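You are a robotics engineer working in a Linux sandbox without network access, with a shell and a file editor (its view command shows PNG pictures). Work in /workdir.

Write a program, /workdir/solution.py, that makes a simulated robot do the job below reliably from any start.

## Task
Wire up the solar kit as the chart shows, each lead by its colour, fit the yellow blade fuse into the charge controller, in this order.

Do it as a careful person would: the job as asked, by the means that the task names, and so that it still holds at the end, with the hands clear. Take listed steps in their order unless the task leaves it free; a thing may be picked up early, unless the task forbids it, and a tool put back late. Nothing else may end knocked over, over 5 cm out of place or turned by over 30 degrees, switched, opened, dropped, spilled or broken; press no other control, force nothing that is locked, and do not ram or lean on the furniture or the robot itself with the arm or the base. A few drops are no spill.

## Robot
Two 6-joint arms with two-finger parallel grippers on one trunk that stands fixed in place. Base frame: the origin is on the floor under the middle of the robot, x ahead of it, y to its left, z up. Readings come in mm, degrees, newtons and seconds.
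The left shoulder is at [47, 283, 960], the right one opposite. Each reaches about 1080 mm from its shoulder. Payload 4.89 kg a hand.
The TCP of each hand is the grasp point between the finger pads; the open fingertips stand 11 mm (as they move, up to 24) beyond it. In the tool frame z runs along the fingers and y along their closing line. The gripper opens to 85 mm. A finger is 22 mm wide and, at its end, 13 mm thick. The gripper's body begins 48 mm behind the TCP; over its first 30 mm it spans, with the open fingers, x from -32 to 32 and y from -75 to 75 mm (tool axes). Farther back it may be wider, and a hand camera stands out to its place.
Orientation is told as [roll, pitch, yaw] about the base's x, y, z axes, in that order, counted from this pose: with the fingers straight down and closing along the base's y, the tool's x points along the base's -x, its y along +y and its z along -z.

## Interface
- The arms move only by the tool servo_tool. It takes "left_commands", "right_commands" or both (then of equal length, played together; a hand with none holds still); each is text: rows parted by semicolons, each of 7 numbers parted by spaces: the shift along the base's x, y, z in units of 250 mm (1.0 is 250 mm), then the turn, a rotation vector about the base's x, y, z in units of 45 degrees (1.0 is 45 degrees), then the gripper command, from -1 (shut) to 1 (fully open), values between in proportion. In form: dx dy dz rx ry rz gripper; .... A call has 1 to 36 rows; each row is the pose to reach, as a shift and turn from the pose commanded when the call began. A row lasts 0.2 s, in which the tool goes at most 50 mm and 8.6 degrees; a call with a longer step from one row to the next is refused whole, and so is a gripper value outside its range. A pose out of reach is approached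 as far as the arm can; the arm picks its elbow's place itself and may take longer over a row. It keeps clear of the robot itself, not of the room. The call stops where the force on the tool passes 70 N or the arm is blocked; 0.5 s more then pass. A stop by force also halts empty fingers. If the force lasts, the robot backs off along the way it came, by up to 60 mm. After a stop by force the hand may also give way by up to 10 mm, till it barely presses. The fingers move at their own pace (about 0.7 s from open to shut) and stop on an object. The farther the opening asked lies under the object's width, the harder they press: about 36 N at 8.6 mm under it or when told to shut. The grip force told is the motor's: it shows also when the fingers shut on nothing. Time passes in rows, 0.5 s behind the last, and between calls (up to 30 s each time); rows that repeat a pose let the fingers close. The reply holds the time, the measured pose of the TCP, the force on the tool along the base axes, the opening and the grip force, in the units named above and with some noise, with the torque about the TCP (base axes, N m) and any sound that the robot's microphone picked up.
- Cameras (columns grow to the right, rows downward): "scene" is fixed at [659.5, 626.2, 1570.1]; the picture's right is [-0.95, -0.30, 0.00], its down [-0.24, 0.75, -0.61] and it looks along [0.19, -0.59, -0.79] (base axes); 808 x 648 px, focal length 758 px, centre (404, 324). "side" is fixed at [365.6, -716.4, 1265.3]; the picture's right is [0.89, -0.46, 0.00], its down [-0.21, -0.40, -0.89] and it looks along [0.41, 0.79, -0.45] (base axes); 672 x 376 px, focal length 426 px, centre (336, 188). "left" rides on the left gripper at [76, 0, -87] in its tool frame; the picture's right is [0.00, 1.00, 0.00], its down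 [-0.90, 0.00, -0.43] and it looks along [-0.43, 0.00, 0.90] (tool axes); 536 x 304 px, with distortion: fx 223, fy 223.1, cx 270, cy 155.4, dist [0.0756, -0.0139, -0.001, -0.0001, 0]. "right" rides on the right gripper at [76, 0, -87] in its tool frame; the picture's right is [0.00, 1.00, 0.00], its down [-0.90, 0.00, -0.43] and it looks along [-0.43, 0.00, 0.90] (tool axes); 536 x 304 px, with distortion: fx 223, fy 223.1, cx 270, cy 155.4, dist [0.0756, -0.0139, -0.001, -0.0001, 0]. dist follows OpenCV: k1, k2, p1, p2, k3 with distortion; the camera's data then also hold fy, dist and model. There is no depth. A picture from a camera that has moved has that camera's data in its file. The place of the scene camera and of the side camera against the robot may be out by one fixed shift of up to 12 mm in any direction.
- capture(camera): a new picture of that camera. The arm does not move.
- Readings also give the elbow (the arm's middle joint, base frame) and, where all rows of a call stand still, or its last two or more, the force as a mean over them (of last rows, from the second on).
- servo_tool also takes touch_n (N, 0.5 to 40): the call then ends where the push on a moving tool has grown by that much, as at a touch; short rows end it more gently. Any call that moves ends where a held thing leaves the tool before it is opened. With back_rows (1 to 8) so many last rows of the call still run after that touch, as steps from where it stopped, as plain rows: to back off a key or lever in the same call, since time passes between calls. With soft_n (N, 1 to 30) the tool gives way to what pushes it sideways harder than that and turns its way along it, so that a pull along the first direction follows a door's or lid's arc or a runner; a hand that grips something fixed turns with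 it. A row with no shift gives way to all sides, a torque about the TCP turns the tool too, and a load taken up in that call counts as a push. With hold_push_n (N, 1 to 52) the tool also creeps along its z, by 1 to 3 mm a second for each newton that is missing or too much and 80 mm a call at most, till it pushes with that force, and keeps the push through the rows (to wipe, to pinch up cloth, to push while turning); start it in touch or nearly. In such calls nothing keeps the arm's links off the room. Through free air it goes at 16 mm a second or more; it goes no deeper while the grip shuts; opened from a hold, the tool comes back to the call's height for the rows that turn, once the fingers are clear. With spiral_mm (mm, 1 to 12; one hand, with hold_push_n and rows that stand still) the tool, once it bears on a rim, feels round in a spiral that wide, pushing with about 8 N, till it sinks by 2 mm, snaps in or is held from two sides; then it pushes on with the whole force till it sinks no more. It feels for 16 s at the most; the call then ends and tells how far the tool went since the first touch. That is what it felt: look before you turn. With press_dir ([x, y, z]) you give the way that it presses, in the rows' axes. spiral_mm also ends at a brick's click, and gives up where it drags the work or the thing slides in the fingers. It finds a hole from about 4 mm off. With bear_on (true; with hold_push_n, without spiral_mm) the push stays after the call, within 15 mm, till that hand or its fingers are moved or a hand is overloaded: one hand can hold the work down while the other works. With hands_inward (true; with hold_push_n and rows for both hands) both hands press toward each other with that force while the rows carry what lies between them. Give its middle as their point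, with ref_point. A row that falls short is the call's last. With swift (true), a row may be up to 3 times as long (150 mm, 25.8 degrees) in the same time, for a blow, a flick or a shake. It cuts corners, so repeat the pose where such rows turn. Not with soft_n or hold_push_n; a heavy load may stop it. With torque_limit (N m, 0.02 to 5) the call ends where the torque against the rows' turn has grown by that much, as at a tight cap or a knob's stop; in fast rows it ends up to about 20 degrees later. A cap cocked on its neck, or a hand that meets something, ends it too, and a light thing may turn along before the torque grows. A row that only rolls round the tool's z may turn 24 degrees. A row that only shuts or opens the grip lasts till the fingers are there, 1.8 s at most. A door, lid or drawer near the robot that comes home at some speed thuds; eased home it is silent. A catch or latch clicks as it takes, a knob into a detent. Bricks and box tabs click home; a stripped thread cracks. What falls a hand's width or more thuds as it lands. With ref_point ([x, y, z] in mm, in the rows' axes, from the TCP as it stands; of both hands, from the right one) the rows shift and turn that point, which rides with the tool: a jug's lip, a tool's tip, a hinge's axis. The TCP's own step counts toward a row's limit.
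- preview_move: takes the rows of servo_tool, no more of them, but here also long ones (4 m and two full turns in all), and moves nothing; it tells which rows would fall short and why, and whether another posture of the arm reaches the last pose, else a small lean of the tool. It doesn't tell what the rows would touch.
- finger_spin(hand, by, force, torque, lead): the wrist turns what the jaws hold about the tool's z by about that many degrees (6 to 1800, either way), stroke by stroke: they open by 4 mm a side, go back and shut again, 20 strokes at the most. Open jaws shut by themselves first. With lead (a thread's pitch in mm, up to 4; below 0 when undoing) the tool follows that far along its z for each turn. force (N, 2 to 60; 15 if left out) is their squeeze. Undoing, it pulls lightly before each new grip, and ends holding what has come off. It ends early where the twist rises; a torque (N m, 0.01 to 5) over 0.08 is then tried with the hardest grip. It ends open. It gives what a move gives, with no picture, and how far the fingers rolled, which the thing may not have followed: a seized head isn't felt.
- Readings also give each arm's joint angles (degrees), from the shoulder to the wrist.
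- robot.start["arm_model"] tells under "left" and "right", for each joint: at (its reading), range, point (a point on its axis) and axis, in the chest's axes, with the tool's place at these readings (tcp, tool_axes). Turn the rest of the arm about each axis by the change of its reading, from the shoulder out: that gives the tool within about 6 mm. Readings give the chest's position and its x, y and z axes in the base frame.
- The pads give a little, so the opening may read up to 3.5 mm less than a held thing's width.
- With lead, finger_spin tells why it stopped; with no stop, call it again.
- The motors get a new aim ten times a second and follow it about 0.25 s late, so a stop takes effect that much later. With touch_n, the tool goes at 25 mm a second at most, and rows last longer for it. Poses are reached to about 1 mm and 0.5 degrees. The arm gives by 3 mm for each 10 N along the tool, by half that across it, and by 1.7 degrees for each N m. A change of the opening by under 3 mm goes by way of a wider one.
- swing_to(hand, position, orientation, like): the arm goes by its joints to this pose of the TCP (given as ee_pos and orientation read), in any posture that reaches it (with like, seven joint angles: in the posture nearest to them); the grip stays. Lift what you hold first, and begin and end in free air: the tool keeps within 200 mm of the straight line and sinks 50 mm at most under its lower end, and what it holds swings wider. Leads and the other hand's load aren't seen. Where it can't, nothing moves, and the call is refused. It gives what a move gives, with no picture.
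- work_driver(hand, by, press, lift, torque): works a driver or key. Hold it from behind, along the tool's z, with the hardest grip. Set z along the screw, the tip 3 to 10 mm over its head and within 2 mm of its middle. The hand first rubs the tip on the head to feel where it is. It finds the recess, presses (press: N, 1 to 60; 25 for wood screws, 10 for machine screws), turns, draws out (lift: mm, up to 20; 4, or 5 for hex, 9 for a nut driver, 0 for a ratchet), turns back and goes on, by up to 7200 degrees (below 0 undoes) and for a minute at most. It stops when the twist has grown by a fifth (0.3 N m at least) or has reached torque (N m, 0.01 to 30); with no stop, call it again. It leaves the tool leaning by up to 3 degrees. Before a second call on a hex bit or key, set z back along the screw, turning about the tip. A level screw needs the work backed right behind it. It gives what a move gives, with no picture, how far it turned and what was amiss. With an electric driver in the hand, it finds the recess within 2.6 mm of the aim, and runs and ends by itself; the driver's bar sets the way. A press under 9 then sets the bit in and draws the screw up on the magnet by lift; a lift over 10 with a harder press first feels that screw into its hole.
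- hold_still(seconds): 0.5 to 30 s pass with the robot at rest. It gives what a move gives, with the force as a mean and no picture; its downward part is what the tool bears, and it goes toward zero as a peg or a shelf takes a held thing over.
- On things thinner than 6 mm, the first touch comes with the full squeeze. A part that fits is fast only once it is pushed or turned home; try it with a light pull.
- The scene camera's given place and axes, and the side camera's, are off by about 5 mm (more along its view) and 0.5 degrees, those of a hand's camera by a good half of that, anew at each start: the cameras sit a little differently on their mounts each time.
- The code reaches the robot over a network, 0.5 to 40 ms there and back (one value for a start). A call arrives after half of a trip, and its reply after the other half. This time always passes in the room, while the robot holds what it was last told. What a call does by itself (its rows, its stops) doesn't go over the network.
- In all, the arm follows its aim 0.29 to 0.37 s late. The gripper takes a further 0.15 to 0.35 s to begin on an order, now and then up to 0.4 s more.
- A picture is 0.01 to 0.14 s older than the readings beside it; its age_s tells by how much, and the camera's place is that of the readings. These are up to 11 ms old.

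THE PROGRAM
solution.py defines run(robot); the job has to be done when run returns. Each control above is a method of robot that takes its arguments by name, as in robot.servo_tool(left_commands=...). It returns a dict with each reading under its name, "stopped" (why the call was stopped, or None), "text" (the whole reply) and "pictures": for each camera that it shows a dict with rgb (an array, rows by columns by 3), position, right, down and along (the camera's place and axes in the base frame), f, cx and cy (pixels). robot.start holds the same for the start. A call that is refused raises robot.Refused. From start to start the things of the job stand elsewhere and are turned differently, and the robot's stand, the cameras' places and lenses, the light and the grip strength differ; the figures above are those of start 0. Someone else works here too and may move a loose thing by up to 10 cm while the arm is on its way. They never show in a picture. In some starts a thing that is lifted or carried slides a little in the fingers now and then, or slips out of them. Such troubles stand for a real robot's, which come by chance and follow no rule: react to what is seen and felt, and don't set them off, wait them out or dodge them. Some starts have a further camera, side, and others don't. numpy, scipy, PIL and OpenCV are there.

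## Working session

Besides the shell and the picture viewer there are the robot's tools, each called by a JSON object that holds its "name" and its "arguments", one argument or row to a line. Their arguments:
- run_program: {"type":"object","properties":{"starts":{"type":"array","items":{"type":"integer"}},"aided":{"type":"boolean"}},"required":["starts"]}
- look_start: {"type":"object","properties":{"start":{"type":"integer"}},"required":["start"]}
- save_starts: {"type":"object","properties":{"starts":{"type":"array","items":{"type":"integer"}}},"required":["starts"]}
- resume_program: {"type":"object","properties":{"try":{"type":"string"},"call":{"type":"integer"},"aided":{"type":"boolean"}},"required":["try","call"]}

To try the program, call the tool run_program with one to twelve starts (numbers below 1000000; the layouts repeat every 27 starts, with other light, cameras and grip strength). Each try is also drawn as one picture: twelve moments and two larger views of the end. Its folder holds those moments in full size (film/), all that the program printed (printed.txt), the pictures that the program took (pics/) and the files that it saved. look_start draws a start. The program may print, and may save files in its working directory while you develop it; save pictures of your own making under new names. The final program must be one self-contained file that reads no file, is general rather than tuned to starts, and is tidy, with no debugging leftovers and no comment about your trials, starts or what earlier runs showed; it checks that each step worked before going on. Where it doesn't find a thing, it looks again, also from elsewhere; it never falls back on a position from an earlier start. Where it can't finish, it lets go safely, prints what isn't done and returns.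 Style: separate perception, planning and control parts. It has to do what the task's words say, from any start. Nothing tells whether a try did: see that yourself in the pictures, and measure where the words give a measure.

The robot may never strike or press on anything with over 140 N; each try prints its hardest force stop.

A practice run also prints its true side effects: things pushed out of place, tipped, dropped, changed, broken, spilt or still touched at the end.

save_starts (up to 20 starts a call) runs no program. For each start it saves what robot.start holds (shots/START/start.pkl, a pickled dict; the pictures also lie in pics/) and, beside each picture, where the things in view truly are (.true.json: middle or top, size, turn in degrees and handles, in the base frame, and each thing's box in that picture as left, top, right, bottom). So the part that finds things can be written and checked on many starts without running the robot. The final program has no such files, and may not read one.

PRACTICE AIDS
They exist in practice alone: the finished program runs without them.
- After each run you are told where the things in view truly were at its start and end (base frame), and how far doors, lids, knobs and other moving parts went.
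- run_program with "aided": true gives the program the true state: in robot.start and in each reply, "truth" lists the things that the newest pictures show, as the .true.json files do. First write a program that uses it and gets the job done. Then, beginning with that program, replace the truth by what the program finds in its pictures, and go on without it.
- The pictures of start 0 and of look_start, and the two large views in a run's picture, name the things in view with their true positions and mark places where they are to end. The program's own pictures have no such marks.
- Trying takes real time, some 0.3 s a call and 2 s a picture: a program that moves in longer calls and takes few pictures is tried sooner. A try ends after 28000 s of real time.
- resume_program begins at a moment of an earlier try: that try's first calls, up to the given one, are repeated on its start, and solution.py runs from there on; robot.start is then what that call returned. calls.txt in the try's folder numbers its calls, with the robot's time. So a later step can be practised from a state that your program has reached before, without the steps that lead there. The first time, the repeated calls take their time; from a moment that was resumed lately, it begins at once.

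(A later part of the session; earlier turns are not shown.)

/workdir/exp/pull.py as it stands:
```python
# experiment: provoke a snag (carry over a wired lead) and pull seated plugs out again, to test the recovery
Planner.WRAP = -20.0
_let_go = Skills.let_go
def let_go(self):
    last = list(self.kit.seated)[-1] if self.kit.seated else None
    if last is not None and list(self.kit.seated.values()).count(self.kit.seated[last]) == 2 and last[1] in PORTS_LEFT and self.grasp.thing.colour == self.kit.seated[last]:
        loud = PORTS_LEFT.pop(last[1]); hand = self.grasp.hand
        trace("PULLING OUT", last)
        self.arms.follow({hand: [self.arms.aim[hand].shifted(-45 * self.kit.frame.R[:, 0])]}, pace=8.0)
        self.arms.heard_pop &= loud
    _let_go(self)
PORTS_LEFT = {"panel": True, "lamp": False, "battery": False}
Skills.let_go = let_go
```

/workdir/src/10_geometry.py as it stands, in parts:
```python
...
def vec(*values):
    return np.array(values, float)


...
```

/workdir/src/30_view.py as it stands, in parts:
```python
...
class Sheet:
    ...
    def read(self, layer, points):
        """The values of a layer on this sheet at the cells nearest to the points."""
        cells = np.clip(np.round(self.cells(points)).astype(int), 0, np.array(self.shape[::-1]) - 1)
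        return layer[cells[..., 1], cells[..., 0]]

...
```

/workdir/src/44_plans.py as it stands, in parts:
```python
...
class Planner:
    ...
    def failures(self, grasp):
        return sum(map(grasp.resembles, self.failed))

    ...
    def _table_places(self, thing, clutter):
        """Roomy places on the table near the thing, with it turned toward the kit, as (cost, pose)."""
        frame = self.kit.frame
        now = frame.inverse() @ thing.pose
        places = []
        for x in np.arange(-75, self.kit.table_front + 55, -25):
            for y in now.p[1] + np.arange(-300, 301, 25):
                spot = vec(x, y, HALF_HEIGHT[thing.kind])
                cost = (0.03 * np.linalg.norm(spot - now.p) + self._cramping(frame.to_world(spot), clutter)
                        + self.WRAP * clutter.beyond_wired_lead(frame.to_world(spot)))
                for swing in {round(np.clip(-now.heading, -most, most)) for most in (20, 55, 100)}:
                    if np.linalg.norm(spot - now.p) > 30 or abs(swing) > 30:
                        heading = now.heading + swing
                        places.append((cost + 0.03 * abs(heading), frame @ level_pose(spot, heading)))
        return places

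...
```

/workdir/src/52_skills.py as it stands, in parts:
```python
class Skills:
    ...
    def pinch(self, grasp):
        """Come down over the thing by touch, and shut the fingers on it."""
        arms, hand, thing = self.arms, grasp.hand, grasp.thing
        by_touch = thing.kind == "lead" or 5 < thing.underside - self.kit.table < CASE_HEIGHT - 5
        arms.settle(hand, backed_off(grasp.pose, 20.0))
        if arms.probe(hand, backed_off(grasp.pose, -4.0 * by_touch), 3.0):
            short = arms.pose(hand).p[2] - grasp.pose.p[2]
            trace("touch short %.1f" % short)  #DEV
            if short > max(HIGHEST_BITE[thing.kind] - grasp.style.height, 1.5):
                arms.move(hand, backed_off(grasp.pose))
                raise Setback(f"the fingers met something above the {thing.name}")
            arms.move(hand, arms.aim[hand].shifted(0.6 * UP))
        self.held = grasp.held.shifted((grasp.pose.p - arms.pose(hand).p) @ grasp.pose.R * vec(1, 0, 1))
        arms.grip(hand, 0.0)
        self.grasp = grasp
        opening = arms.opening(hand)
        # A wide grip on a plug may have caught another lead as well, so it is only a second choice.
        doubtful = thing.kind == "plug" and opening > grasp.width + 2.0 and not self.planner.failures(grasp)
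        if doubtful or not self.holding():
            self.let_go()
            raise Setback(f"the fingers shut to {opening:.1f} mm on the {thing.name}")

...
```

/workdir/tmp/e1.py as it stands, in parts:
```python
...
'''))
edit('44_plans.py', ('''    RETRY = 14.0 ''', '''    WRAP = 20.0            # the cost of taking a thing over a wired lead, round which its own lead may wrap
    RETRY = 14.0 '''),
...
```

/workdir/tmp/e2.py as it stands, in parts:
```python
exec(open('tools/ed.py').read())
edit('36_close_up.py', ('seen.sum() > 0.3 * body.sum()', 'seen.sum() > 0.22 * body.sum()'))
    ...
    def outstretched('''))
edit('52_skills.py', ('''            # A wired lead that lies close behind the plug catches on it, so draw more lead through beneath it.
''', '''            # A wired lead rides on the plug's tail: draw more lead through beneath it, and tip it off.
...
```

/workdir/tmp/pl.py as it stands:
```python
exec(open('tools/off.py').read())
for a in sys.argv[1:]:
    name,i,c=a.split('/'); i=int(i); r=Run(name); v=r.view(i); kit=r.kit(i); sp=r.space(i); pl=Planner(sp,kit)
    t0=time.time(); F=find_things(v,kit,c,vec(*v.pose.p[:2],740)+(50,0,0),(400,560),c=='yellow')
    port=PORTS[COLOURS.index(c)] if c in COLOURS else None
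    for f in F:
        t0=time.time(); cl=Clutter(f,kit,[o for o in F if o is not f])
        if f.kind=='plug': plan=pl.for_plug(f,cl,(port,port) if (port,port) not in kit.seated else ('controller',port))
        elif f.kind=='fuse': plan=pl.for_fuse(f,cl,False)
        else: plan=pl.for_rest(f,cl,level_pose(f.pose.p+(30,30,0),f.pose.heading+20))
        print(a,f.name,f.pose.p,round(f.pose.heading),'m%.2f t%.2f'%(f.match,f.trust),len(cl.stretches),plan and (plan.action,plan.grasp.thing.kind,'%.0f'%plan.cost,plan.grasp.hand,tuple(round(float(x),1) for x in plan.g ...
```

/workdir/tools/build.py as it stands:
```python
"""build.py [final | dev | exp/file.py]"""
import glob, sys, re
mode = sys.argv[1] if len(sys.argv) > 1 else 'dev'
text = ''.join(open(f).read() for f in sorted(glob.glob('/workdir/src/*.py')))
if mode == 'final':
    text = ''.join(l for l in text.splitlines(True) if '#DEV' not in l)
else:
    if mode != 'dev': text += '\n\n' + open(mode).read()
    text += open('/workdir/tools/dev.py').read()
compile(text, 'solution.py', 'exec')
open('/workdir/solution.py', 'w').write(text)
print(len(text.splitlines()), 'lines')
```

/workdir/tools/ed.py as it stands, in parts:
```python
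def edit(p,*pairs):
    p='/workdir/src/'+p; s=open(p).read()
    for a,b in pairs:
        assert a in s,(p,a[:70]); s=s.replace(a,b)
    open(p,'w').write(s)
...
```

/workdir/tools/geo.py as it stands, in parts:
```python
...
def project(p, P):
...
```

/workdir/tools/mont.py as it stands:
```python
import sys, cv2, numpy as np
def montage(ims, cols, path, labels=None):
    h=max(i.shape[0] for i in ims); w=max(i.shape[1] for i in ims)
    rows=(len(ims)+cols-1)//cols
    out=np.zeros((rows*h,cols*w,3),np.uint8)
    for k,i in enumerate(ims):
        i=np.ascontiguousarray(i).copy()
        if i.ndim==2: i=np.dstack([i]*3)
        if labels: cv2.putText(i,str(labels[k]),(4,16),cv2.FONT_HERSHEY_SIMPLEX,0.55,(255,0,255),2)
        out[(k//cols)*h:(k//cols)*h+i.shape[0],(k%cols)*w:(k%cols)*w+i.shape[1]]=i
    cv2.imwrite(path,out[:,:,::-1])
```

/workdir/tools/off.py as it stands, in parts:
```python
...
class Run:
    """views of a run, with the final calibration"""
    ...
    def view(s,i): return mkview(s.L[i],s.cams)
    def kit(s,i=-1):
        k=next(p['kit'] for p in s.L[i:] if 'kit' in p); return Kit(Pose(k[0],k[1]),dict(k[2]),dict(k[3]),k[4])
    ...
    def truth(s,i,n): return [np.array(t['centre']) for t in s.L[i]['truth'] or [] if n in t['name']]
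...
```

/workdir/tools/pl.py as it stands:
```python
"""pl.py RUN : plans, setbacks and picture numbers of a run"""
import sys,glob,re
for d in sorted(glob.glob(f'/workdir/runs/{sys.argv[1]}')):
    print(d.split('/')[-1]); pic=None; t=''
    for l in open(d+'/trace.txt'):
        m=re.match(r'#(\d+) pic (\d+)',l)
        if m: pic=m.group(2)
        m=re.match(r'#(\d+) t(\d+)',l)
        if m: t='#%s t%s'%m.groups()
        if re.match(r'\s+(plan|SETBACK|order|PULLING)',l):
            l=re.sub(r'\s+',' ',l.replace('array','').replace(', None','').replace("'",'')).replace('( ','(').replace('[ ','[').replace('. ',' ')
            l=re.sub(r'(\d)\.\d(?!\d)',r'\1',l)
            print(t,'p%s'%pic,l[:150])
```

```bash
cd /workdir && grep -h "pinch>grip" runs/01[2-7]_*/trace.txt runs/02[34]_*/trace.txt | grep -o " o [0-9.]*" | awk '{printf "%d\n", $2+0.5}' | sort -n | uniq -c | tr '\n' ';'; echo; grep -n "pinch>grip.* o \(1[5-9]\|2[01]\)\." runs/01[2-7]_*/trace.txt runs/02[34]_*/trace.txt | cut -c1-150 | sed 's/runs.//; s/trace.txt//'; awk 'NR>=690' runs/024_start2030/trace.txt | grep -A22 "^#448" | cut -c1-170; grep -h "filled" runs/024_*/trace.txt | awk '{print $2,$3,$4,$5}' | sort | awk '{k=$1 $2; a[k]=a[k] " " $3 "/" $4} END{for(k in a) print k, a[k]}' | cut -c1-250
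```

```text
      9 0;      1 2;      9 3;    444 14;     24 15;      1 18;      7 19;     23 20;      2 21;      3 22;     23 28;     74 29;      3 30;      6 44;      1 45;      1 46;      3 52;
012_start0/:96:#73 t179.4 stow_fuse>_carry_out>pinch>grip R [823.1, -105.4, 771.6] [0, -15, 48] F [-0.1, 0.3, -0.5] o 20.0 g36 
012_start12/:186:#142 t386.9 _carry_out>pinch>grip R [801.0, 94.8, 770.8] [10, -5, -90] F [0.5, 0.3, 0.3] o 15.2 g34 
012_start17/:72:#54 t120.7 stow_fuse>_carry_out>pinch>grip R [820.9, -28.7, 771.9] [0, -25, -55] F [0.2, 0.1, -0.5] o 20.0 g42 
012_start17/:449:#332 t861.6 _carry_out>pinch>grip L [729.1, 47.9, 767.4] [0, -25, 25] F [-0.1, -0.1, 1.3] o 18.8 g42 
012_start17/:463:#342 t882.0 _carry_out>pinch>grip L [731.0, 46.3, 766.9] [0, -25, 24] F [0.4, 0.1, 0.0] o 19.3 g42 
012_start2/:80:#60 t132.7 stow_fuse>_carry_out>pinch>grip R [836.1, -220.3, 772.1] [0, -38, -95] F [-0.1, 0.9, 0.6] o 21.0 g21 
012_start2/:446:#332 t838.7 _carry_out>pinch>grip R [836.4, -79.1, 771.6] [0, -30, 20] F [0.0, -0.6, 1.2] o 15.2 g21 
012_start25/:319:#244 t652.6 _carry_out>pinch>grip R [708.4, -62.6, 767.7] [0, -25, -85] F [0.2, 0.2, 0.4] o 18.2 g22 
012_start25/:333:#254 t676.8 _carry_out>pinch>grip R [708.9, -64.0, 768.7] [0, -25, -85] F [-0.2, -0.2, -0.4] o 18.5 g22 
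013_start54/:85:#64 t149.3 stow_fuse>_carry_out>pinch>grip R [831.7, -106.9, 772.7] [0, -25, 48] F [0.1, -0.8, -0.1] o 19.8 g23 
013_start58/:465:#333 t890.1 fit_fuse>_carry_out>pinch>grip R [797.3, -123.8, 770.0] [0, -38, -27] F [-1.1, -0.1, -0.1] o 21.7 g34 
013_start58/:482:#345 t913.7 fit_fuse>_carry_out>pinch>grip R [801.1, -127.3, 771.3] [0, -15, -28] F [-0.3, -0.1, 0.9] o 20.0 g34 
013_start71/:71:#53 t122.7 stow_fuse>_carry_out>pinch>grip R [820.9, -28.2, 772.0] [0, -25, -56] F [0.0, 0.5, -0.2] o 19.9 g42 
013_start73/:70:#50 t106.7 stow_fuse>_carry_out>pinch>grip L [853.2, 318.9, 771.1] [0, -25, 4] F [0.1, 0.9, 2.0] o 21.1 g25 
013_start73/:84:#60 t125.7 stow_fuse>_carry_out>pinch>grip L [850.9, 317.1, 770.7] [0, -25, 9] F [0.7, -0.1, 1.3] o 19.8 g25 
013_start75/:374:#285 t778.3 _carry_out>pinch>grip R [783.9, -130.2, 770.1] [0, -25, 35] F [1.2, 0.2, 1.5] o 20.0 g28 
013_start75/:405:#309 t832.4 _carry_out>pinch>grip R [787.8, -207.0, 768.7] [0, -25, 7] F [0.4, 0.8, 0.4] o 19.8 g29 
013_start75/:419:#319 t851.2 _carry_out>pinch>grip R [788.4, -207.7, 767.6] [0, -25, 7] F [1.0, -0.1, -0.9] o 19.3 g28 
015_start13/:225:#164 t403.1 _carry_out>pinch>grip L [738.3, 55.2, 767.7] [0, -25, -94] F [-0.2, -0.4, -0.2] o 19.4 g28 
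016_start100/:84:#52 t118.4 stow_fuse>_carry_out>pinch>grip L [849.4, 320.6, 770.9] [0, -25, 6] F [0.1, -0.2, 0.2] o 20.3 g44 
016_start81/:111:#72 t166.3 stow_fuse>_carry_out>pinch>grip R [843.8, -114.0, 771.1] [0, -38, 49] F [0.9, -0.5, 0.6] o 19.9 g30 
016_start83/:88:#56 t137.9 stow_fuse>_carry_out>pinch>grip R [835.4, -219.8, 771.2] [0, -38, -96] F [-0.4, 0.5, 1.1] o 21.9 g42 
016_start83/:105:#68 t163.5 stow_fuse>_carry_out>pinch>grip R [836.9, -218.7, 770.6] [0, -38, -98] F [0.9, -0.6, -0.9] o 21.9 g42 
016_start83/:608:#370 t1340.7 fit_fuse>_carry_out>pinch>grip R [775.4, -158.1, 771.8] [0, -25, 21] F [0.0, 0.0, -0.1] o 20.1 g42 
016_start98/:85:#55 t130.4 stow_fuse>_carry_out>pinch>grip R [821.1, -28.4, 771.9] [0, -25, -55] F [0.6, 0.3, 0.2] o 20.4 g38 
017_start433/:86:#56 t125.2 do>stow_fuse>_carry_out>pinch>grip L [831.9, 74.3, 773.1] [0, -25, -12] F [0.7, 0.6, 0.1] o 19.6 g38 
017_start523/:103:#64 t158.2 do>stow_fuse>_carry_out>pinch>grip L [799.1, 170.7, 773.1] [0, -25, 5] F [1.1, -0.6, 0.1] o 19.8 g39 
017_start781/:243:#130 t526.4 do>wire_loose_leads>_carry_out>pinch>grip R [819.7, 85.5, 769.0] [10, -5, -93] F [-0.6, 0.1, 2.9] o 15.0 g
023_start2020/:101:#66 t163.1 do>stow_fuse>_carry_out>pinch>grip L [823.9, 106.0, 773.0] [0, -25, 14] F [-0.5, -0.1, 0.1] o 20.2 g32 
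023_start2061/:86:#54 t130.1 do>stow_fuse>_carry_out>pinch>grip L [844.3, 236.0, 771.9] [0, -38, -40] F [-0.6, 0.7, -0.9] o 19.9 g29 
023_start2061/:214:#121 t391.3 o>wire_loose_leads>lay_aside>_carry_out>pinch>grip L [820.9, -66.0, 771.3] [-10, -5, 117] F [0.9, 0.6, 0.
023_start2065/:87:#56 t136.3 do>stow_fuse>_carry_out>pinch>grip L [839.5, 93.5, 770.6] [0, -25, 42] F [-0.2, 0.5, 0.9] o 20.4 g42 
023_start433/:87:#56 t132.9 do>stow_fuse>_carry_out>pinch>grip L [831.0, 73.6, 772.9] [0, -25, -12] F [1.0, 0.2, 0.2] o 20.1 g38 
024_start2030/:319:#204 t605.3 do>_carry_out>pinch>grip R [785.6, 279.2, 767.0] [0, -35, 14] F [-0.6, -0.3, 0.5] o 19.3 g34 
024_start2030/:333:#214 t644.5 do>_carry_out>pinch>grip L [800.8, 283.0, 767.8] [0, 15, -167] F [-0.5, 0.1, 0.1] o 19.1 g35 
024_start2030/:365:#239 t727.9 do>_carry_out>pinch>grip L [709.7, 324.7, 767.4] [0, -15, -58] F [-0.1, 0.6, -0.9] o 19.6 g35 
024_start2030/:379:#249 t761.6 do>_carry_out>pinch>grip L [716.9, 313.7, 768.2] [0, -15, 121] F [0.1, 0.5, 0.2] o 19.6 g35 
024_start2030/:670:#445 t1478.9 do>_carry_out>pinch>grip R [678.0, -323.5, 768.4] [0, -25, 133] F [-0.1, 0.0, 0.2] o 19.6 g35 
024_start2030/:684:#455 t1504.2 do>_carry_out>pinch>grip R [677.3, -322.7, 768.5] [0, -25, 128] F [-0.4, 0.5, 0.0] o 19.5 g35 
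024_start2065/:87:#56 t133.8 do>stow_fuse>_carry_out>pinch>grip L [839.2, 94.6, 770.5] [0, -25, 42] F [0.2, -0.1, 1.0] o 20.3 g42 
('fan','fan')  0.31/0.89 0.31/0.91 0.31/0.92 0.31/0.95 0.31/0.96 0.32/0.92 0.32/0.96 0.33/0.86 0.33/0.91 0.34/0.91
('controller','panel')  1.00/0.98 1.00/0.98 1.00/0.98 1.00/0.98 1.00/0.98 1.00/0.99 1.00/0.99 1.00/0.99 1.00/0.99 1.00/0.99 1.00/0.99 1.00/0.99
('controller','fan')  0.28/0.93 0.29/0.89 0.30/0.91 0.31/0.91 0.32/0.92 0.33/0.90 0.33/0.94 0.34/0.87 0.34/0.90 0.34/0.93
('battery','battery')  1.00/0.98 1.00/0.98 1.00/0.98 1.00/0.98 1.00/0.98 1.00/0.99
('lamp','lamp')  0.30/0.88 0.32/0.67 0.32/0.89 0.34/0.85 0.34/0.88
('panel','panel')  1.00/0.98 1.00/0.98 1.00/0.98 1.00/0.98 1.00/0.99 1.00/0.99 1.00/0.99 1.00/0.99
('controller','lamp')  0.29/0.72 0.30/0.70 0.30/0.78 0.31/0.81 0.31/0.82 0.33/0.75 0.34/0.85
('controller','battery')  1.00/0.97 1.00/0.97 1.00/0.97 1.00/0.98 1.00/0.99 1.00/0.99
```

```bash
cd /workdir && cat > tmp/e3.py <<'EOF'
exec(open('tools/ed.py').read())
edit('52_skills.py', ('''        # A wide grip on a plug may have caught another lead as well, so it is only a second choice.
        doubtful = thing.kind == "plug" and opening > grasp.width + 2.0 and not self.planner.failures(grasp)
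''', '''        # A grip wider than a plug, but not across its corners, may hold another lead too: only a second choice.
        doubtful = thing.kind == "plug" and 2.0 < opening - grasp.width < 4.7 and not self.planner.failures(grasp)
'''))
edit('44_plans.py', ('cost = (0.03 * np.linalg.norm(spot - now.p)', 'cost = (0.05 * np.linalg.norm(spot - now.p)'))
EOF
python3 tmp/e3.py && python3 tools/build.py dev && rm -rf tmp/src_025 && cp -r src tmp/src_025; (nohup sh -c 'for i in $(seq 1 120); do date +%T; free -m | sed -n 2p; ps -eo pcpu,rss,comm --sort=-rss | sed -n 2,8p | tr "\n" ";"; echo; sleep 60; done' > tmp/mon.txt 2>&1 &)
```

```text
2504 lines
```

{"name": "run_program", "arguments": {
  "starts": [2016,2068,2020,2075,2052,2008],
  "aided": true
}}

```text
start 2016: the program ran to its end; ended at 1322 s after 419 calls; force stops 0; side effects: none; picture: runs/025_start2016/film.png
truly, at the start (base frame, mm): yellow kit lead middle [580.0, -331.0, 740.0]; yellow barrel plug middle [618.0, -173.0, 747.0], turned -36.0 degrees; yellow barrel plug middle [659.0, -189.0, 747.0], turned -12.0 degrees; red kit lead middle [795.0, -204.0, 743.0]; red barrel plug middle [787.0, -42.0, 747.0], turned 113.0 degrees; red barrel plug middle [831.0, -46.0, 747.0], turned 62.0 degrees; white kit lead middle [586.0, 176.0, 742.0]; white barrel plug middle [605.0, 15.0, 747.0], turned -165.0 degrees; white barrel plug middle [647.0, 26.0, 747.0], turned 176.0 degrees; blue kit lead middle [794.0, 237.0, 743.0]; blue barrel plug middle [767.0, 91.0, 747.0], turned 65.0 degrees; blue barrel plug middle [807.0, 73.0, 747.0], turned 68.0 degrees; yellow blade fuse middle [625.0, -40.0, 744.0], turned 88.0 degrees; charge controller middle [941.0, -50.0, 779.0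], turned -90.0 degrees; fuse rest middle [672.0, -51.0, 748.0], turned -74.0 degrees
truly, at the end (base frame, mm): yellow kit lead middle [754.0, 161.0, 752.0]; yellow barrel plug middle [866.0, -25.0, 775.0], turned 17.0 degrees; yellow barrel plug middle [866.0, 335.0, 775.0], turned 83.0 degrees; red kit lead middle [709.0, 105.0, 753.0]; red barrel plug middle [866.0, 165.0, 775.0], turned 88.0 degrees; red barrel plug middle [865.0, 25.0, 776.0], turned 177.0 degrees; white kit lead middle [709.0, -204.0, 753.0]; white barrel plug middle [866.0, -270.0, 775.0], turned 67.0 degrees; white barrel plug middle [866.0, -125.0, 775.0], turned 124.0 degrees; blue kit lead middle [752.0, -267.0, 753.0]; blue barrel plug middle [865.0, -76.0, 775.0], turned -12.0 degrees; blue barrel plug middle [865.0, -425.0, 775.0], turned -2.0 degrees; yellow blade fuse middle [914.0, 10.0, 810.0], turned 130.0 degrees; charge controller middle [941.0, -50.0, 779.0], turned -90.0 degrees
Setback: the fingers shut to 0.3 mm on the yellow fuse
Setback: the red plug has come out of the controller
Setback: the red plug has come out of the controller
Setback: the red plug has come out of the controller
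Setback: the red plug has come out of the controller
Not done: the red lead's plug in the controller; the fuse
real 2183 s, cpu 175 s, 422 MB, 117 pics

start 2068: the program ran to its end; ended at 1012 s after 294 calls; force stops 0; side effects: none; picture: runs/025_start2068/film.png
truly, at the start (base frame, mm): yellow kit lead middle [614.0, -147.0, 743.0]; yellow barrel plug middle [620.0, 15.0, 747.0], turned 81.0 degrees; yellow barrel plug middle [663.0, 7.0, 747.0], turned 66.0 degrees; red kit lead middle [769.0, -266.0, 743.0]; red barrel plug middle [722.0, -111.0, 747.0], turned 127.0 degrees; red barrel plug middle [766.0, -104.0, 747.0], turned 76.0 degrees; white kit lead middle [713.0, 139.0, 743.0]; white barrel plug middle [715.0, -23.0, 747.0], turned 104.0 degrees; white barrel plug middle [758.0, -17.0, 747.0], turned 95.0 degrees; blue kit lead middle [778.0, 108.0, 744.0]; blue barrel plug middle [820.0, -44.0, 747.0], turned 126.0 degrees; blue barrel plug middle [861.0, -27.0, 747.0], turned 168.0 degrees; yellow blade fuse middle [899.0, -149.0, 744.0], turned -74.0 degrees; charge controller middle [941.0, 0.0, 779.0], turned -90.0 degrees; fuse rest middle [836.0, 57.0, 748.0], turned -76.0 degrees
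truly, at the end (base frame, mm): yellow kit lead middle [766.0, 197.0, 752.0]; yellow barrel plug middle [866.0, 25.0, 775.0], turned -41.0 degrees; yellow barrel plug middle [866.0, 385.0, 775.0], turned 11.0 degrees; red kit lead middle [712.0, 131.0, 763.0]; red barrel plug middle [866.0, 75.0, 775.0], turned -21.0 degrees; red barrel plug middle [866.0, 215.0, 775.0], turned 90.0 degrees; white kit lead middle [753.0, -181.0, 767.0]; white barrel plug middle [866.0, -75.0, 775.0], turned 172.0 degrees; white barrel plug middle [866.0, -220.0, 775.0], turned -132.0 degrees; blue kit lead middle [738.0, -193.0, 754.0]; blue barrel plug middle [865.0, -25.0, 774.0], turned -180.0 degrees; blue barrel plug middle [865.0, -375.0, 774.0], turned -4.0 degrees; yellow blade fuse middle [925.0, 0.0, 823.0], turned 90.0 degrees; charge controller middle [941.0, 0.0, 779.0], turned -90.0 degrees
Done: the kit is wired and the fuse is fitted.
real 1850 s, cpu 147 s, 403 MB, 81 pics

start 2020: the program ran to its end; ended at 1157 s after 323 calls; force stops 0; side effects: none; picture: runs/025_start2020/film.png
truly, at the start (base frame, mm): yellow kit lead middle [611.0, -216.0, 743.0]; yellow barrel plug middle [637.0, -56.0, 747.0], turned 53.0 degrees; yellow barrel plug middle [679.0, -69.0, 747.0], turned 52.0 degrees; red kit lead middle [824.0, -200.0, 743.0]; red barrel plug middle [791.0, -41.0, 747.0], turned 122.0 degrees; red barrel plug middle [835.0, -38.0, 747.0], turned 71.0 degrees; white kit lead middle [618.0, 283.0, 743.0]; white barrel plug middle [653.0, 124.0, 747.0], turned 125.0 degrees; white barrel plug middle [694.0, 139.0, 747.0], turned 108.0 degrees; blue kit lead middle [805.0, 336.0, 743.0]; blue barrel plug middle [801.0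, 174.0, 747.0], turned 113.0 degrees; blue barrel plug middle [845.0, 179.0, 747.0], turned 93.0 degrees; yellow blade fuse middle [822.0, 106.0, 744.0], turned 6.0 degrees; charge controller middle [941.0, 50.0, 779.0], turned -90.0 degrees
truly, at the end (base frame, mm): yellow kit lead middle [735.0, 255.0, 752.0]; yellow barrel plug middle [866.0, 435.0, 775.0], turned 138.0 degrees; yellow barrel plug middle [866.0, 75.0, 775.0], turned -175.0 degrees; red kit lead middle [763.0, 233.0, 756.0]; red barrel plug middle [866.0, 125.0, 775.0], turned -114.0 degrees; red barrel plug middle [866.0, 265.0, 775.0], turned 91.0 degrees; white kit lead middle [766.0, -134.0, 762.0]; white barrel plug middle [866.0, -170.0, 775.0], turned -102.0 degrees; white barrel plug middle [866.0, -25.0, 775.0], turned 60.0 degrees; blue kit lead middle [762.0, -148.0, 753.0]; blue barrel plug middle [866.0, 24.0, 775.0], turned -114.0 degrees; blue barrel plug middle [866.0, -325.0, 775.0], turned 99.0 degrees; yellow blade fuse middle [925.0, 49.0, 823.0], turned 90.0 degrees; charge controller middle [941.0, 50.0, 779.0], turned -90.0 degrees
Setback: the fingers shut to 0.2 mm on the yellow fuse
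Done: the kit is wired and the fuse is fitted.
real 2024 s, cpu 151 s, 413 MB, 88 pics

start 2075: the program ran to its end; ended at 1107 s after 310 calls; force stops 0; side effects: none; picture: runs/025_start2075/film.png
truly, at the start (base frame, mm): yellow kit lead middle [665.0, -293.0, 743.0]; yellow barrel plug middle [647.0, -132.0, 747.0], turned 89.0 degrees; yellow barrel plug middle [692.0, -133.0, 747.0], turned 74.0 degrees; red kit lead middle [818.0, -215.0, 743.0]; red barrel plug middle [818.0, -69.0, 747.0], turned 133.0 degrees; red barrel plug middle [860.0, -56.0, 747.0], turned 85.0 degrees; white kit lead middle [623.0, 323.0, 743.0]; white barrel plug middle [642.0, 162.0, 747.0], turned 112.0 degrees; white barrel plug middle [684.0, 173.0, 747.0], turned 99.0 degrees; blue kit lead middle [792.0, 407.0, 743.0]; blue barrel plug middle [779.0, 260.0, 747.0], turned 69.0 degrees; blue barrel plug middle [820.0, 245.0, 747.0], turned 73.0 degrees; yellow blade fuse middle [806.0, 125.0, 744.0], turned 61.0 degrees; charge controller middle [941.0, 50.0, 779.0], turned -90.0 degrees; fuse rest middle [677.0, 47.0, 748.0], turned -96.0 degrees
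truly, at the end (base frame, mm): yellow kit lead middle [738.0, 262.0, 767.0]; yellow barrel plug middle [866.0, 435.0, 775.0], turned -5.0 degrees; yellow barrel plug middle [866.0, 75.0, 775.0], turned 66.0 degrees; red kit lead middle [772.0, 250.0, 756.0]; red barrel plug middle [866.0, 125.0, 774.0], turned 27.0 degrees; red barrel plug middle [866.0, 265.0, 775.0], turned 14.0 degrees; white kit lead middle [708.0, -89.0, 754.0]; white barrel plug middle [865.0, -25.0, 774.0], turned 2.0 degrees; white barrel plug middle [866.0, -170.0, 775.0], turned 55.0 degrees; blue kit lead middle [761.0, -148.0, 752.0]; blue barrel plug middle [866.0, 25.0, 775.0], turned 164.0 degrees; blue barrel plug middle [865.0, -325.0, 774.0], turned -174.0 degrees; yellow blade fuse middle [925.0, 50.0, 823.0], turned 90.0 degrees; charge controller middle [941.0, 50.0, 779.0], turned -90.0 degrees
Done: the kit is wired and the fuse is fitted.
real 1946 s, cpu 153 s, 401 MB, 86 pics

start 2052: the program ran to its end; ended at 1427 s after 441 calls; force stops 0; side effects: none; picture: runs/025_start2052/film.png
truly, at the start (base frame, mm): yellow kit lead middle [594.0, -279.0, 741.0]; yellow barrel plug middle [652.0, -128.0, 747.0], turned -18.0 degrees; yellow barrel plug middle [690.0, -149.0, 747.0], turned -15.0 degrees; red kit lead middle [806.0, -228.0, 743.0]; red barrel plug middle [851.0, -117.0, 747.0], turned 110.0 degrees; red barrel plug middle [892.0, -100.0, 747.0], turned -145.0 degrees; white kit lead middle [610.0, 312.0, 743.0]; white barrel plug middle [647.0, 154.0, 747.0], turned 137.0 degrees; white barrel plug middle [688.0, 170.0, 747.0], turned 136.0 degrees; blue kit lead middle [794.0, 314.0, 743.0]; blue barrel plug middle [813.0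, 152.0, 747.0], turned 121.0 degrees; blue barrel plug middle [855.0, 163.0, 747.0], turned 101.0 degrees; yellow blade fuse middle [948.0, -106.0, 744.0], turned -126.0 degrees; charge controller middle [941.0, 50.0, 779.0], turned -90.0 degrees
truly, at the end (base frame, mm): yellow kit lead middle [742.0, 256.0, 757.0]; yellow barrel plug middle [865.0, 75.0, 774.0], turned -1.0 degrees; yellow barrel plug middle [866.0, 435.0, 775.0], turned 90.0 degrees; red kit lead middle [769.0, 106.0, 759.0]; red barrel plug middle [865.0, 125.0, 776.0], turned 145.0 degrees; red barrel plug middle [866.0, 265.0, 775.0], turned -146.0 degrees; white kit lead middle [718.0, -58.0, 757.0]; white barrel plug middle [865.0, -25.0, 776.0], turned 141.0 degrees; white barrel plug middle [866.0, -170.0, 775.0], turned -84.0 degrees; blue kit lead middle [758.0, -149.0, 753.0]; blue barrel plug middle [865.0, 24.0, 774.0], turned -164.0 degrees; blue barrel plug middle [865.0, -325.0, 775.0], turned 107.0 degrees; yellow blade fuse middle [925.0, 50.0, 823.0], turned 90.0 degrees; charge controller middle [941.0, 50.0, 779.0], turned -90.0 degrees
Setback: the fingers met something above the yellow fuse
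Setback: the fingers met something above the yellow fuse
Setback: the fingers met something above the yellow fuse
Setback: the fingers met something above the yellow fuse
Setback: the fingers met something above the yellow fuse
Setback: the fingers met something above the yellow fuse
Setback: the right hand was stopped: stopped in row 5 (right hand): the held thing left the tool; the commanded pose is now the measured one
Done: the kit is wired and the fuse is fitted.
real 2378 s, cpu 230 s, 513 MB, 112 pics

start 2008: the program ran to its end; ended at 1065 s after 308 calls; force stops 0; side effects: none; picture: runs/025_start2008/film.png
truly, at the start (base frame, mm): yellow kit lead middle [672.0, -232.0, 743.0]; yellow barrel plug middle [649.0, -72.0, 747.0], turned 74.0 degrees; yellow barrel plug middle [693.0, -72.0, 747.0], turned 60.0 degrees; red kit lead middle [760.0, -131.0, 744.0]; red barrel plug middle [826.0, 17.0, 747.0], turned 113.0 degrees; red barrel plug middle [864.0, -5.0, 747.0], turned 91.0 degrees; white kit lead middle [678.0, 303.0, 743.0]; white barrel plug middle [658.0, 142.0, 747.0], turned 98.0 degrees; white barrel plug middle [702.0, 142.0, 747.0], turned 85.0 degrees; blue kit lead middle [785.0, 241.0, 743.0]; blue barrel plug middle [776.0, 79.0, 747.0], turned 107.0 degrees; blue barrel plug middle [820.0, 83.0, 747.0], turned 95.0 degrees; yellow blade fuse middle [808.0, 167.0, 748.0], turned -174.0 degrees; charge controller middle [941.0, 0.0, 779.0], turned -90.0 degrees; fuse rest middle [677.0, 3.0, 748.0], turned -98.0 degrees
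truly, at the end (base frame, mm): yellow kit lead middle [764.0, 204.0, 752.0]; yellow barrel plug middle [865.0, 25.0, 774.0], turned 3.0 degrees; yellow barrel plug middle [866.0, 385.0, 775.0], turned -179.0 degrees; red kit lead middle [709.0, 148.0, 755.0]; red barrel plug middle [866.0, 75.0, 775.0], turned 81.0 degrees; red barrel plug middle [866.0, 215.0, 775.0], turned 3.0 degrees; white kit lead middle [709.0, -159.0, 753.0]; white barrel plug middle [866.0, -220.0, 775.0], turned 89.0 degrees; white barrel plug middle [866.0, -75.0, 775.0], turned -43.0 degrees; blue kit lead middle [766.0, -187.0, 751.0]; blue barrel plug middle [865.0, -25.0, 774.0], turned -172.0 degrees; blue barrel plug middle [865.0, -375.0, 774.0], turned 164.0 degrees; yellow blade fuse middle [925.0, -1.0, 823.0], turned 90.0 degrees; charge controller middle [941.0, 0.0, 779.0], turned -90.0 degrees
Done: the kit is wired and the fuse is fitted.
real 1984 s, cpu 161 s, 395 MB, 86 pics
```

```bash
cd /workdir; sed -n '10,12p;60,62p' tmp/mon.txt; pkill -f "seq 1 120"; grep -n "filled\|check_sockets>view$\|SETBACK" runs/025_start2016/trace.txt | sed -n 1,24p | cut -c1-140; python3 tools/pl.py 025_start2052 | head -50
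```

```text
17:35:59
Mem:            3987        1642        2176          13         391        2344
 7.5 273964 python3.13; 7.8 273944 python3.13; 7.7 273808 python3.13; 8.9 273572 python3.13; 7.3 273568 python3.13; 9.0 273500 python3.13; 0.6 18660 process_api;
12.6 465860 python3.13;10.7 406828 python3.13;10.0 386404 python3.13; 9.6 378800 python3.13;10.8 367780 python3.13;10.1 364916 python3.13; 0.6 18248 process_api;
17:53:00
Mem:            3987        2350        1679          13         162        1637
97:    SETBACK the fingers shut to 0.3 mm on the yellow fuse
425:#270 pic 72 right do>check_sockets>view
426:    filled ('fan', 'fan') 0.32 0.90
428:#272 pic 73 right do>check_sockets>view
429:    filled ('lamp', 'lamp') 0.34 0.72
431:#274 pic 74 right do>check_sockets>view
432:    filled ('controller', 'lamp') 0.32 0.66
433:    filled ('controller', 'fan') 0.32 0.91
434:    filled ('controller', 'panel') 1.00 0.98
436:#276 pic 75 right do>check_sockets>view
437:    SETBACK not seated ('controller', 'battery')
440:#279 pic 76 left do>check_sockets>view
441:    filled ('battery', 'battery') 1.00 0.98
443:#281 pic 77 left do>check_sockets>view
444:    filled ('panel', 'panel') 1.00 0.99
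480:#308 pic 83 right do>check_sockets>view
481:    filled ('fan', 'fan') 0.32 0.90
483:#310 pic 84 right do>check_sockets>view
484:    filled ('lamp', 'lamp') 0.33 0.65
486:#312 pic 85 right do>check_sockets>view
487:    filled ('controller', 'lamp') 0.33 0.63
488:    filled ('controller', 'fan') 0.32 0.91
489:    filled ('controller', 'panel') 1.00 0.98
491:#314 pic 86 right do>check_sockets>view
025_start2052
#50 t119 p25  plan yellow fuse [943 -102 744] None 
#57 t145 p26  plan yellow fuse [857 -99 744] (carry, fuse, 40, right, (90, 0, 38, 0, -4, 12, 4), (([909, 107, 810 ]), -40)) 
#64 t157 p27  SETBACK the fingers met something above the yellow fuse 
#65 t161 p28  plan yellow fuse [856 -99 744] (carry, fuse, 55, right, (0, 0, 15, 8, 0, 8, 1), (([909, -8, 810 ]), 40)) 
#72 t173 p29  SETBACK the fingers met something above the yellow fuse 
#73 t177 p30  plan yellow fuse [857 -99 744] (carry, fuse, 65, right, (90, 0, 38, 0, -4, 12, 4), (([909, 107, 810 ]), -40)) 
#80 t190 p31  SETBACK the fingers met something above the yellow fuse 
#81 t193 p32  plan yellow fuse [857 -99 744] (carry, fuse, 77, right, (0, 0, 15, 8, 0, 8, 1), (([909, -8, 810 ]), 40)) 
#88 t204 p33  SETBACK the fingers met something above the yellow fuse 
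#89 t208 p34  plan yellow fuse [856 -99 744] (carry, fuse, 79, right, (90, 0, 38, 0, -4, 12, 4), (([909, 107, 810 ]), -40)) 
#96 t220 p35  SETBACK the fingers met something above the yellow fuse 
#97 t223 p36  plan yellow fuse [857 -99 744] (carry, fuse, 81, right, (180, 0, -30, 0, 8, 14, 4), (([909, 107, 810 ]), 40)) 
#104 t238 p37  SETBACK the fingers met something above the yellow fuse 
#105 t244 p38  plan yellow fuse [856 -99 744] None 
#116 t276 p42  order fan None 
#119 t304 p43  plan blue plug [812 152 746] (fit, plug, 4, left, (0, 0, 25, 0, -2, 14, 1), (controller, fan), ([659, -340, 1404])) 
#139 t419 p46  plan blue plug [645 -292 746] (fit, plug, 5, right, (0, 0, 25, 0, -2, 14, 4), (fan, fan)) 
#161 t467 p52  order panel None 
#164 t482 p53  plan yellow plug [674 -145 746] (carry, plug, 22, right, (270, 0, 25, 0, -7, 12, 4), (([629, -145, 746]), 0)) 
#172 t505 p54  SETBACK the right hand was stopped: stopped in row 5 (right hand): the held thing left the tool; the commanded pose is now the measured one 
#174 t510 p55  plan yellow plug [671 -134 746] (carry, plug, 19, right, (90, 0, 25, 0, -1, 12, 7), (([654, -109, 746]), 0)) 
#188 t560 p57  plan yellow plug [654 -111 746] (fit, plug, 0, left, (0, 0, 25, 0, -2, 14, 1), (controller, panel), ([704, 544, 1404])) 
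#211 t687 p61  plan yellow plug [769 501 746] (fit, plug, 0, left, (0, 0, 25, 0, -2, 14, 1), (panel, panel)) 
#233 t737 p67  order battery lamp 
#236 t749 p68  plan white plug [646 154 746] (carry, plug, 0, left, (0, 0, 25, 0, -2, 14, 1), (([689, -70, 746]), -86), ([659, 394, 1404])) 
#257 t851 p73  order battery None 
#260 t866 p74  plan red plug [783 -132 746] (carry, plug, 19, right, (270, 0, 25, 0, -1, 12, 7), (([779, -132, 746]), 32)) 
#275 t907 p76  plan red plug [781 -132 746] (fit, plug, 8, left, (0, 0, 25, -10, -2, 14, 1), (controller, battery), ([689, 589, 1404])) 
#295 t1037 p79  plan red plug [703 573 746] (fit, plug, 0, left, (0, 0, 25, 0, -2, 14, 1), (battery, battery)) 
#317 t1089 p85  order lamp None 
#320 t1099 p86  plan white plug [638 357 746] (fit, plug, 0, left, (0, 0, 25, 0, -2, 14, 1), (lamp, lamp), ([779, 304, 1404])) 
#340 t1195 p89  plan white plug [707 219 746] (slide, lead, 28, left, (0, 0, 0, 0, 0, 14, 0), (([698, 50 , 741]), 78)) 
#351 t1227 p90  plan white plug [723 169 746] (fit, plug, 17, left, (0, -12, 15, 0, -2, 14, 4), (controller, lamp)) 
#373 t1281 p94  plan fuse rest [696 13 747] (slide, rest, 0, left, (180, 0, 10, 0, 0, 14, 6), (([698, 49, 747]), 167)) 
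#387 t1311 p97  plan yellow fuse [846 -73 744] (carry, fuse, 19, right, (90, 0, 25, 0, -1, 12, 5), (([909, 107, 810 ]), -40)) 
#418 t1377 p106  plan yellow fuse [909 106 810 ] (fit, fuse, 6, left, (180, 0, -48, 0, -4, 12, 0)) 
```

```bash
cd /workdir && cat > tmp/v1.py <<'EOF'
exec(open('/workdir/tools/off.py').read())
def crop(v,pt,half=45,s=4,im=None):
    u=v.project(pt).round().astype(int); im=v.rgb if im is None else im
    im=cv2.copyMakeBorder(im,half,half,half,half,cv2.BORDER_CONSTANT)
    c=im[u[1]:u[1]+2*half,u[0]:u[0]+2*half][::-1,::-1]
    return cv2.resize(c,None,fx=s,fy=s,interpolation=cv2.INTER_CUBIC)
r=Run('025_start2016'); kit=r.kit(); ims=[crop(r.view(75),kit.sockets['controller','battery'])]
r=Run('025_start2052')
for i in (25,26,27,29,36,37,38):
    v=r.view(i); t=r.truth(i,'blade'); print(i,t); ims.append(crop(v,t[0] if t else vec(857,-99,745)))
montage(ims,4,'/workdir/tmp/a.png',['2016/75']+[str(i) for i in (25,26,27,29,36,37,38)])
EOF
python3 tmp/v1.py; sed -n '/^#50 /,/^#66 /p' runs/025_start2052/trace.txt | cut -c1-190 | sed 's/array//g'; grep "touch short" runs/025_start2052/trace.txt | tr -d '\n'; sed -n '/^#104 /,/^#112 /p' runs/025_start2052/trace.txt | cut -c1-190 | sed 's/array//g'
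```

```text
25 [array([ 948., -106.,  744.])]
26 [array([ 860., -103.,  744.])]
27 [array([ 860., -103.,  744.])]
29 [array([ 860., -103.,  744.])]
36 [array([ 860., -103.,  744.])]
37 [array([ 860., -103.,  744.])]
38 [array([ 860., -103.,  744.])]
#50 t119.0 do>stow_fuse>find>_look_closer>view>travel R [893.5, -102.6, 973.3] [0, -8, 0] F [0.5, -0.6, -0.3] o 27.6 g0 
#51 pic 25 right do>stow_fuse>find>_look_closer>view
    sight [('yellow fuse', ([ 943.3, -102.8,  744.3]), -37, 0.89, 0.83)]
    plan yellow fuse [ 943.3 -102.8  744.3] None
#52 t124.6 do>stow_fuse>_draw_out>drag>travel R [904.5, -81.9, 868.7] [21, -19, -75] F [-0.2, 0.0, 0.6] o 0.0 g20 
#53 t130.1 do>stow_fuse>_draw_out>drag>probe R [943.9, -101.4, 785.3] [21, -19, -75] F [-0.8, 0.3, -0.1] o 0.0 g20 
#54 t132.8 do>stow_fuse>_draw_out>drag>probe R [947.5, -102.9, 776.1] [21, -19, -75] F [0.0, -0.1, 0.1] o 0.0 g20 {'stopped': "stopped in row 10 (right hand): the force on the tool changed b
#55 t138.9 do>stow_fuse>_draw_out>drag R [828.5, -102.8, 773.9] [21, -19, -75] F [1.9, -1.1, 3.1] o 0.0 g19 
#56 t141.3 do>stow_fuse>_draw_out>drag>move R [784.1, -82.9, 862.9] [21, -19, -75] F [0.1, -0.1, 0.2] o 0.0 g20 
#57 t145.4 do>stow_fuse>find>view>travel R [839.5, -102.5, 862.3] [0, 0, 0] F [0.6, -0.9, 0.1] o 0.0 g20 
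#58 pic 26 right do>stow_fuse>find>view
    sight [('yellow fuse', ([857.2, -99.5, 744.3]), -42, 0.93, 1.23)]
    plan yellow fuse [857.2 -99.5 744.3] ('carry', 'fuse', '40', 'right', (90, 0, 38, 0, -4, 12, 4.3), (([909.4, 107.7, 810. ]), -40), None, None)
#59 t150.1 do>stow_fuse>_carry_out>close_in>travel R [815.7, -145.6, 822.7] [0, -38, 48] F [0.4, 0.2, 0.1] o 30.8 g0 
#60 pic 27 right do>stow_fuse>_carry_out>close_in
    refit [0. 0. 0.] bare 0.00
#61 t152.9 do>stow_fuse>_carry_out>pinch>settle>move R [833.8, -125.6, 787.7] [0, -38, 48] F [-0.3, -0.6, 0.8] o 30.8 g0 
#62 t154.1 do>stow_fuse>_carry_out>pinch>settle>move R [833.8, -125.7, 789.6] [0, -38, 48] F [-0.1, -0.3, 0.6] o 30.8 g0 
#63 t156.1 do>stow_fuse>_carry_out>pinch>probe R [840.1, -118.4, 778.6] [0, -38, 48] F [-0.5, 0.5, 0.7] o 30.8 g0 {'stopped': "stopped in row 7 (right hand): the force on the tool changed by
    touch short 8.7
#64 t157.9 do>stow_fuse>_carry_out>pinch>move R [816.3, -144.4, 823.6] [0, -38, 48] F [0.4, 0.3, -0.6] o 30.8 g0 
    SETBACK the fingers met something above the yellow fuse
#65 t161.4 do>stow_fuse>find>view>travel R [856.5, -98.9, 864.0] [0, -8, 0] F [-0.7, -0.4, 0.6] o 30.8 g0 
#66 pic 28 right do>stow_fuse>find>view
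    touch short 8.7    touch short 13.7    touch short 9.0    touch short 13.4    touch short 9.1    touch short 8.3    touch short 0.3#104 t238.8 do>stow_fuse>_carry_out>pinch>move R [819.6, -65.0, 826.0] [0, 30, 138] F [1.0, -0.3, 0.3] o 43.4 g0 
    SETBACK the fingers met something above the yellow fuse
#105 t244.8 do>stow_fuse>find>view>travel R [855.9, -99.2, 864.9] [0, -8, 0] F [0.9, -0.7, 0.4] o 43.4 g0 
#106 pic 38 right do>stow_fuse>find>view
    sight [('yellow fuse', ([856.7, -99.5, 744.3]), -42, 0.94, 1.29)]
    plan yellow fuse [856.7 -99.5 744.3] None
#107 t251.0 do>stow_fuse>_draw_out>drag>travel R [529.9, -549.6, 1079.8] [0, 0, 0] F [-0.8, 0.1, 0.3] o 43.4 g0 
#108 t256.1 do>stow_fuse>_draw_out>drag>travel L [827.1, -99.1, 866.3] [20, 0, -90] F [-0.1, -0.6, 0.5] o 0.0 g19 
#109 t261.5 do>stow_fuse>_draw_out>drag>probe L [857.7, -99.9, 784.9] [20, 0, -90] F [0.1, 0.0, -0.3] o 0.0 g20 
#110 t264.0 do>stow_fuse>_draw_out>drag>probe L [860.6, -99.7, 773.8] [20, 0, -90] F [-0.2, 0.3, 1.0] o 0.0 g19 {'stopped': "stopped in row 10 (left hand): the force on the tool changed by a
#111 t267.1 do>stow_fuse>_draw_out>drag L [820.4, -100.1, 773.6] [20, 0, -90] F [0.5, 0.7, 2.2] o 0.0 g19 
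#112 t269.5 do>stow_fuse>_draw_out>drag>move L [787.7, -100.0, 862.9] [20, 0, -90] F [0.9, 0.5, -0.1] o 0.0 g19 
```

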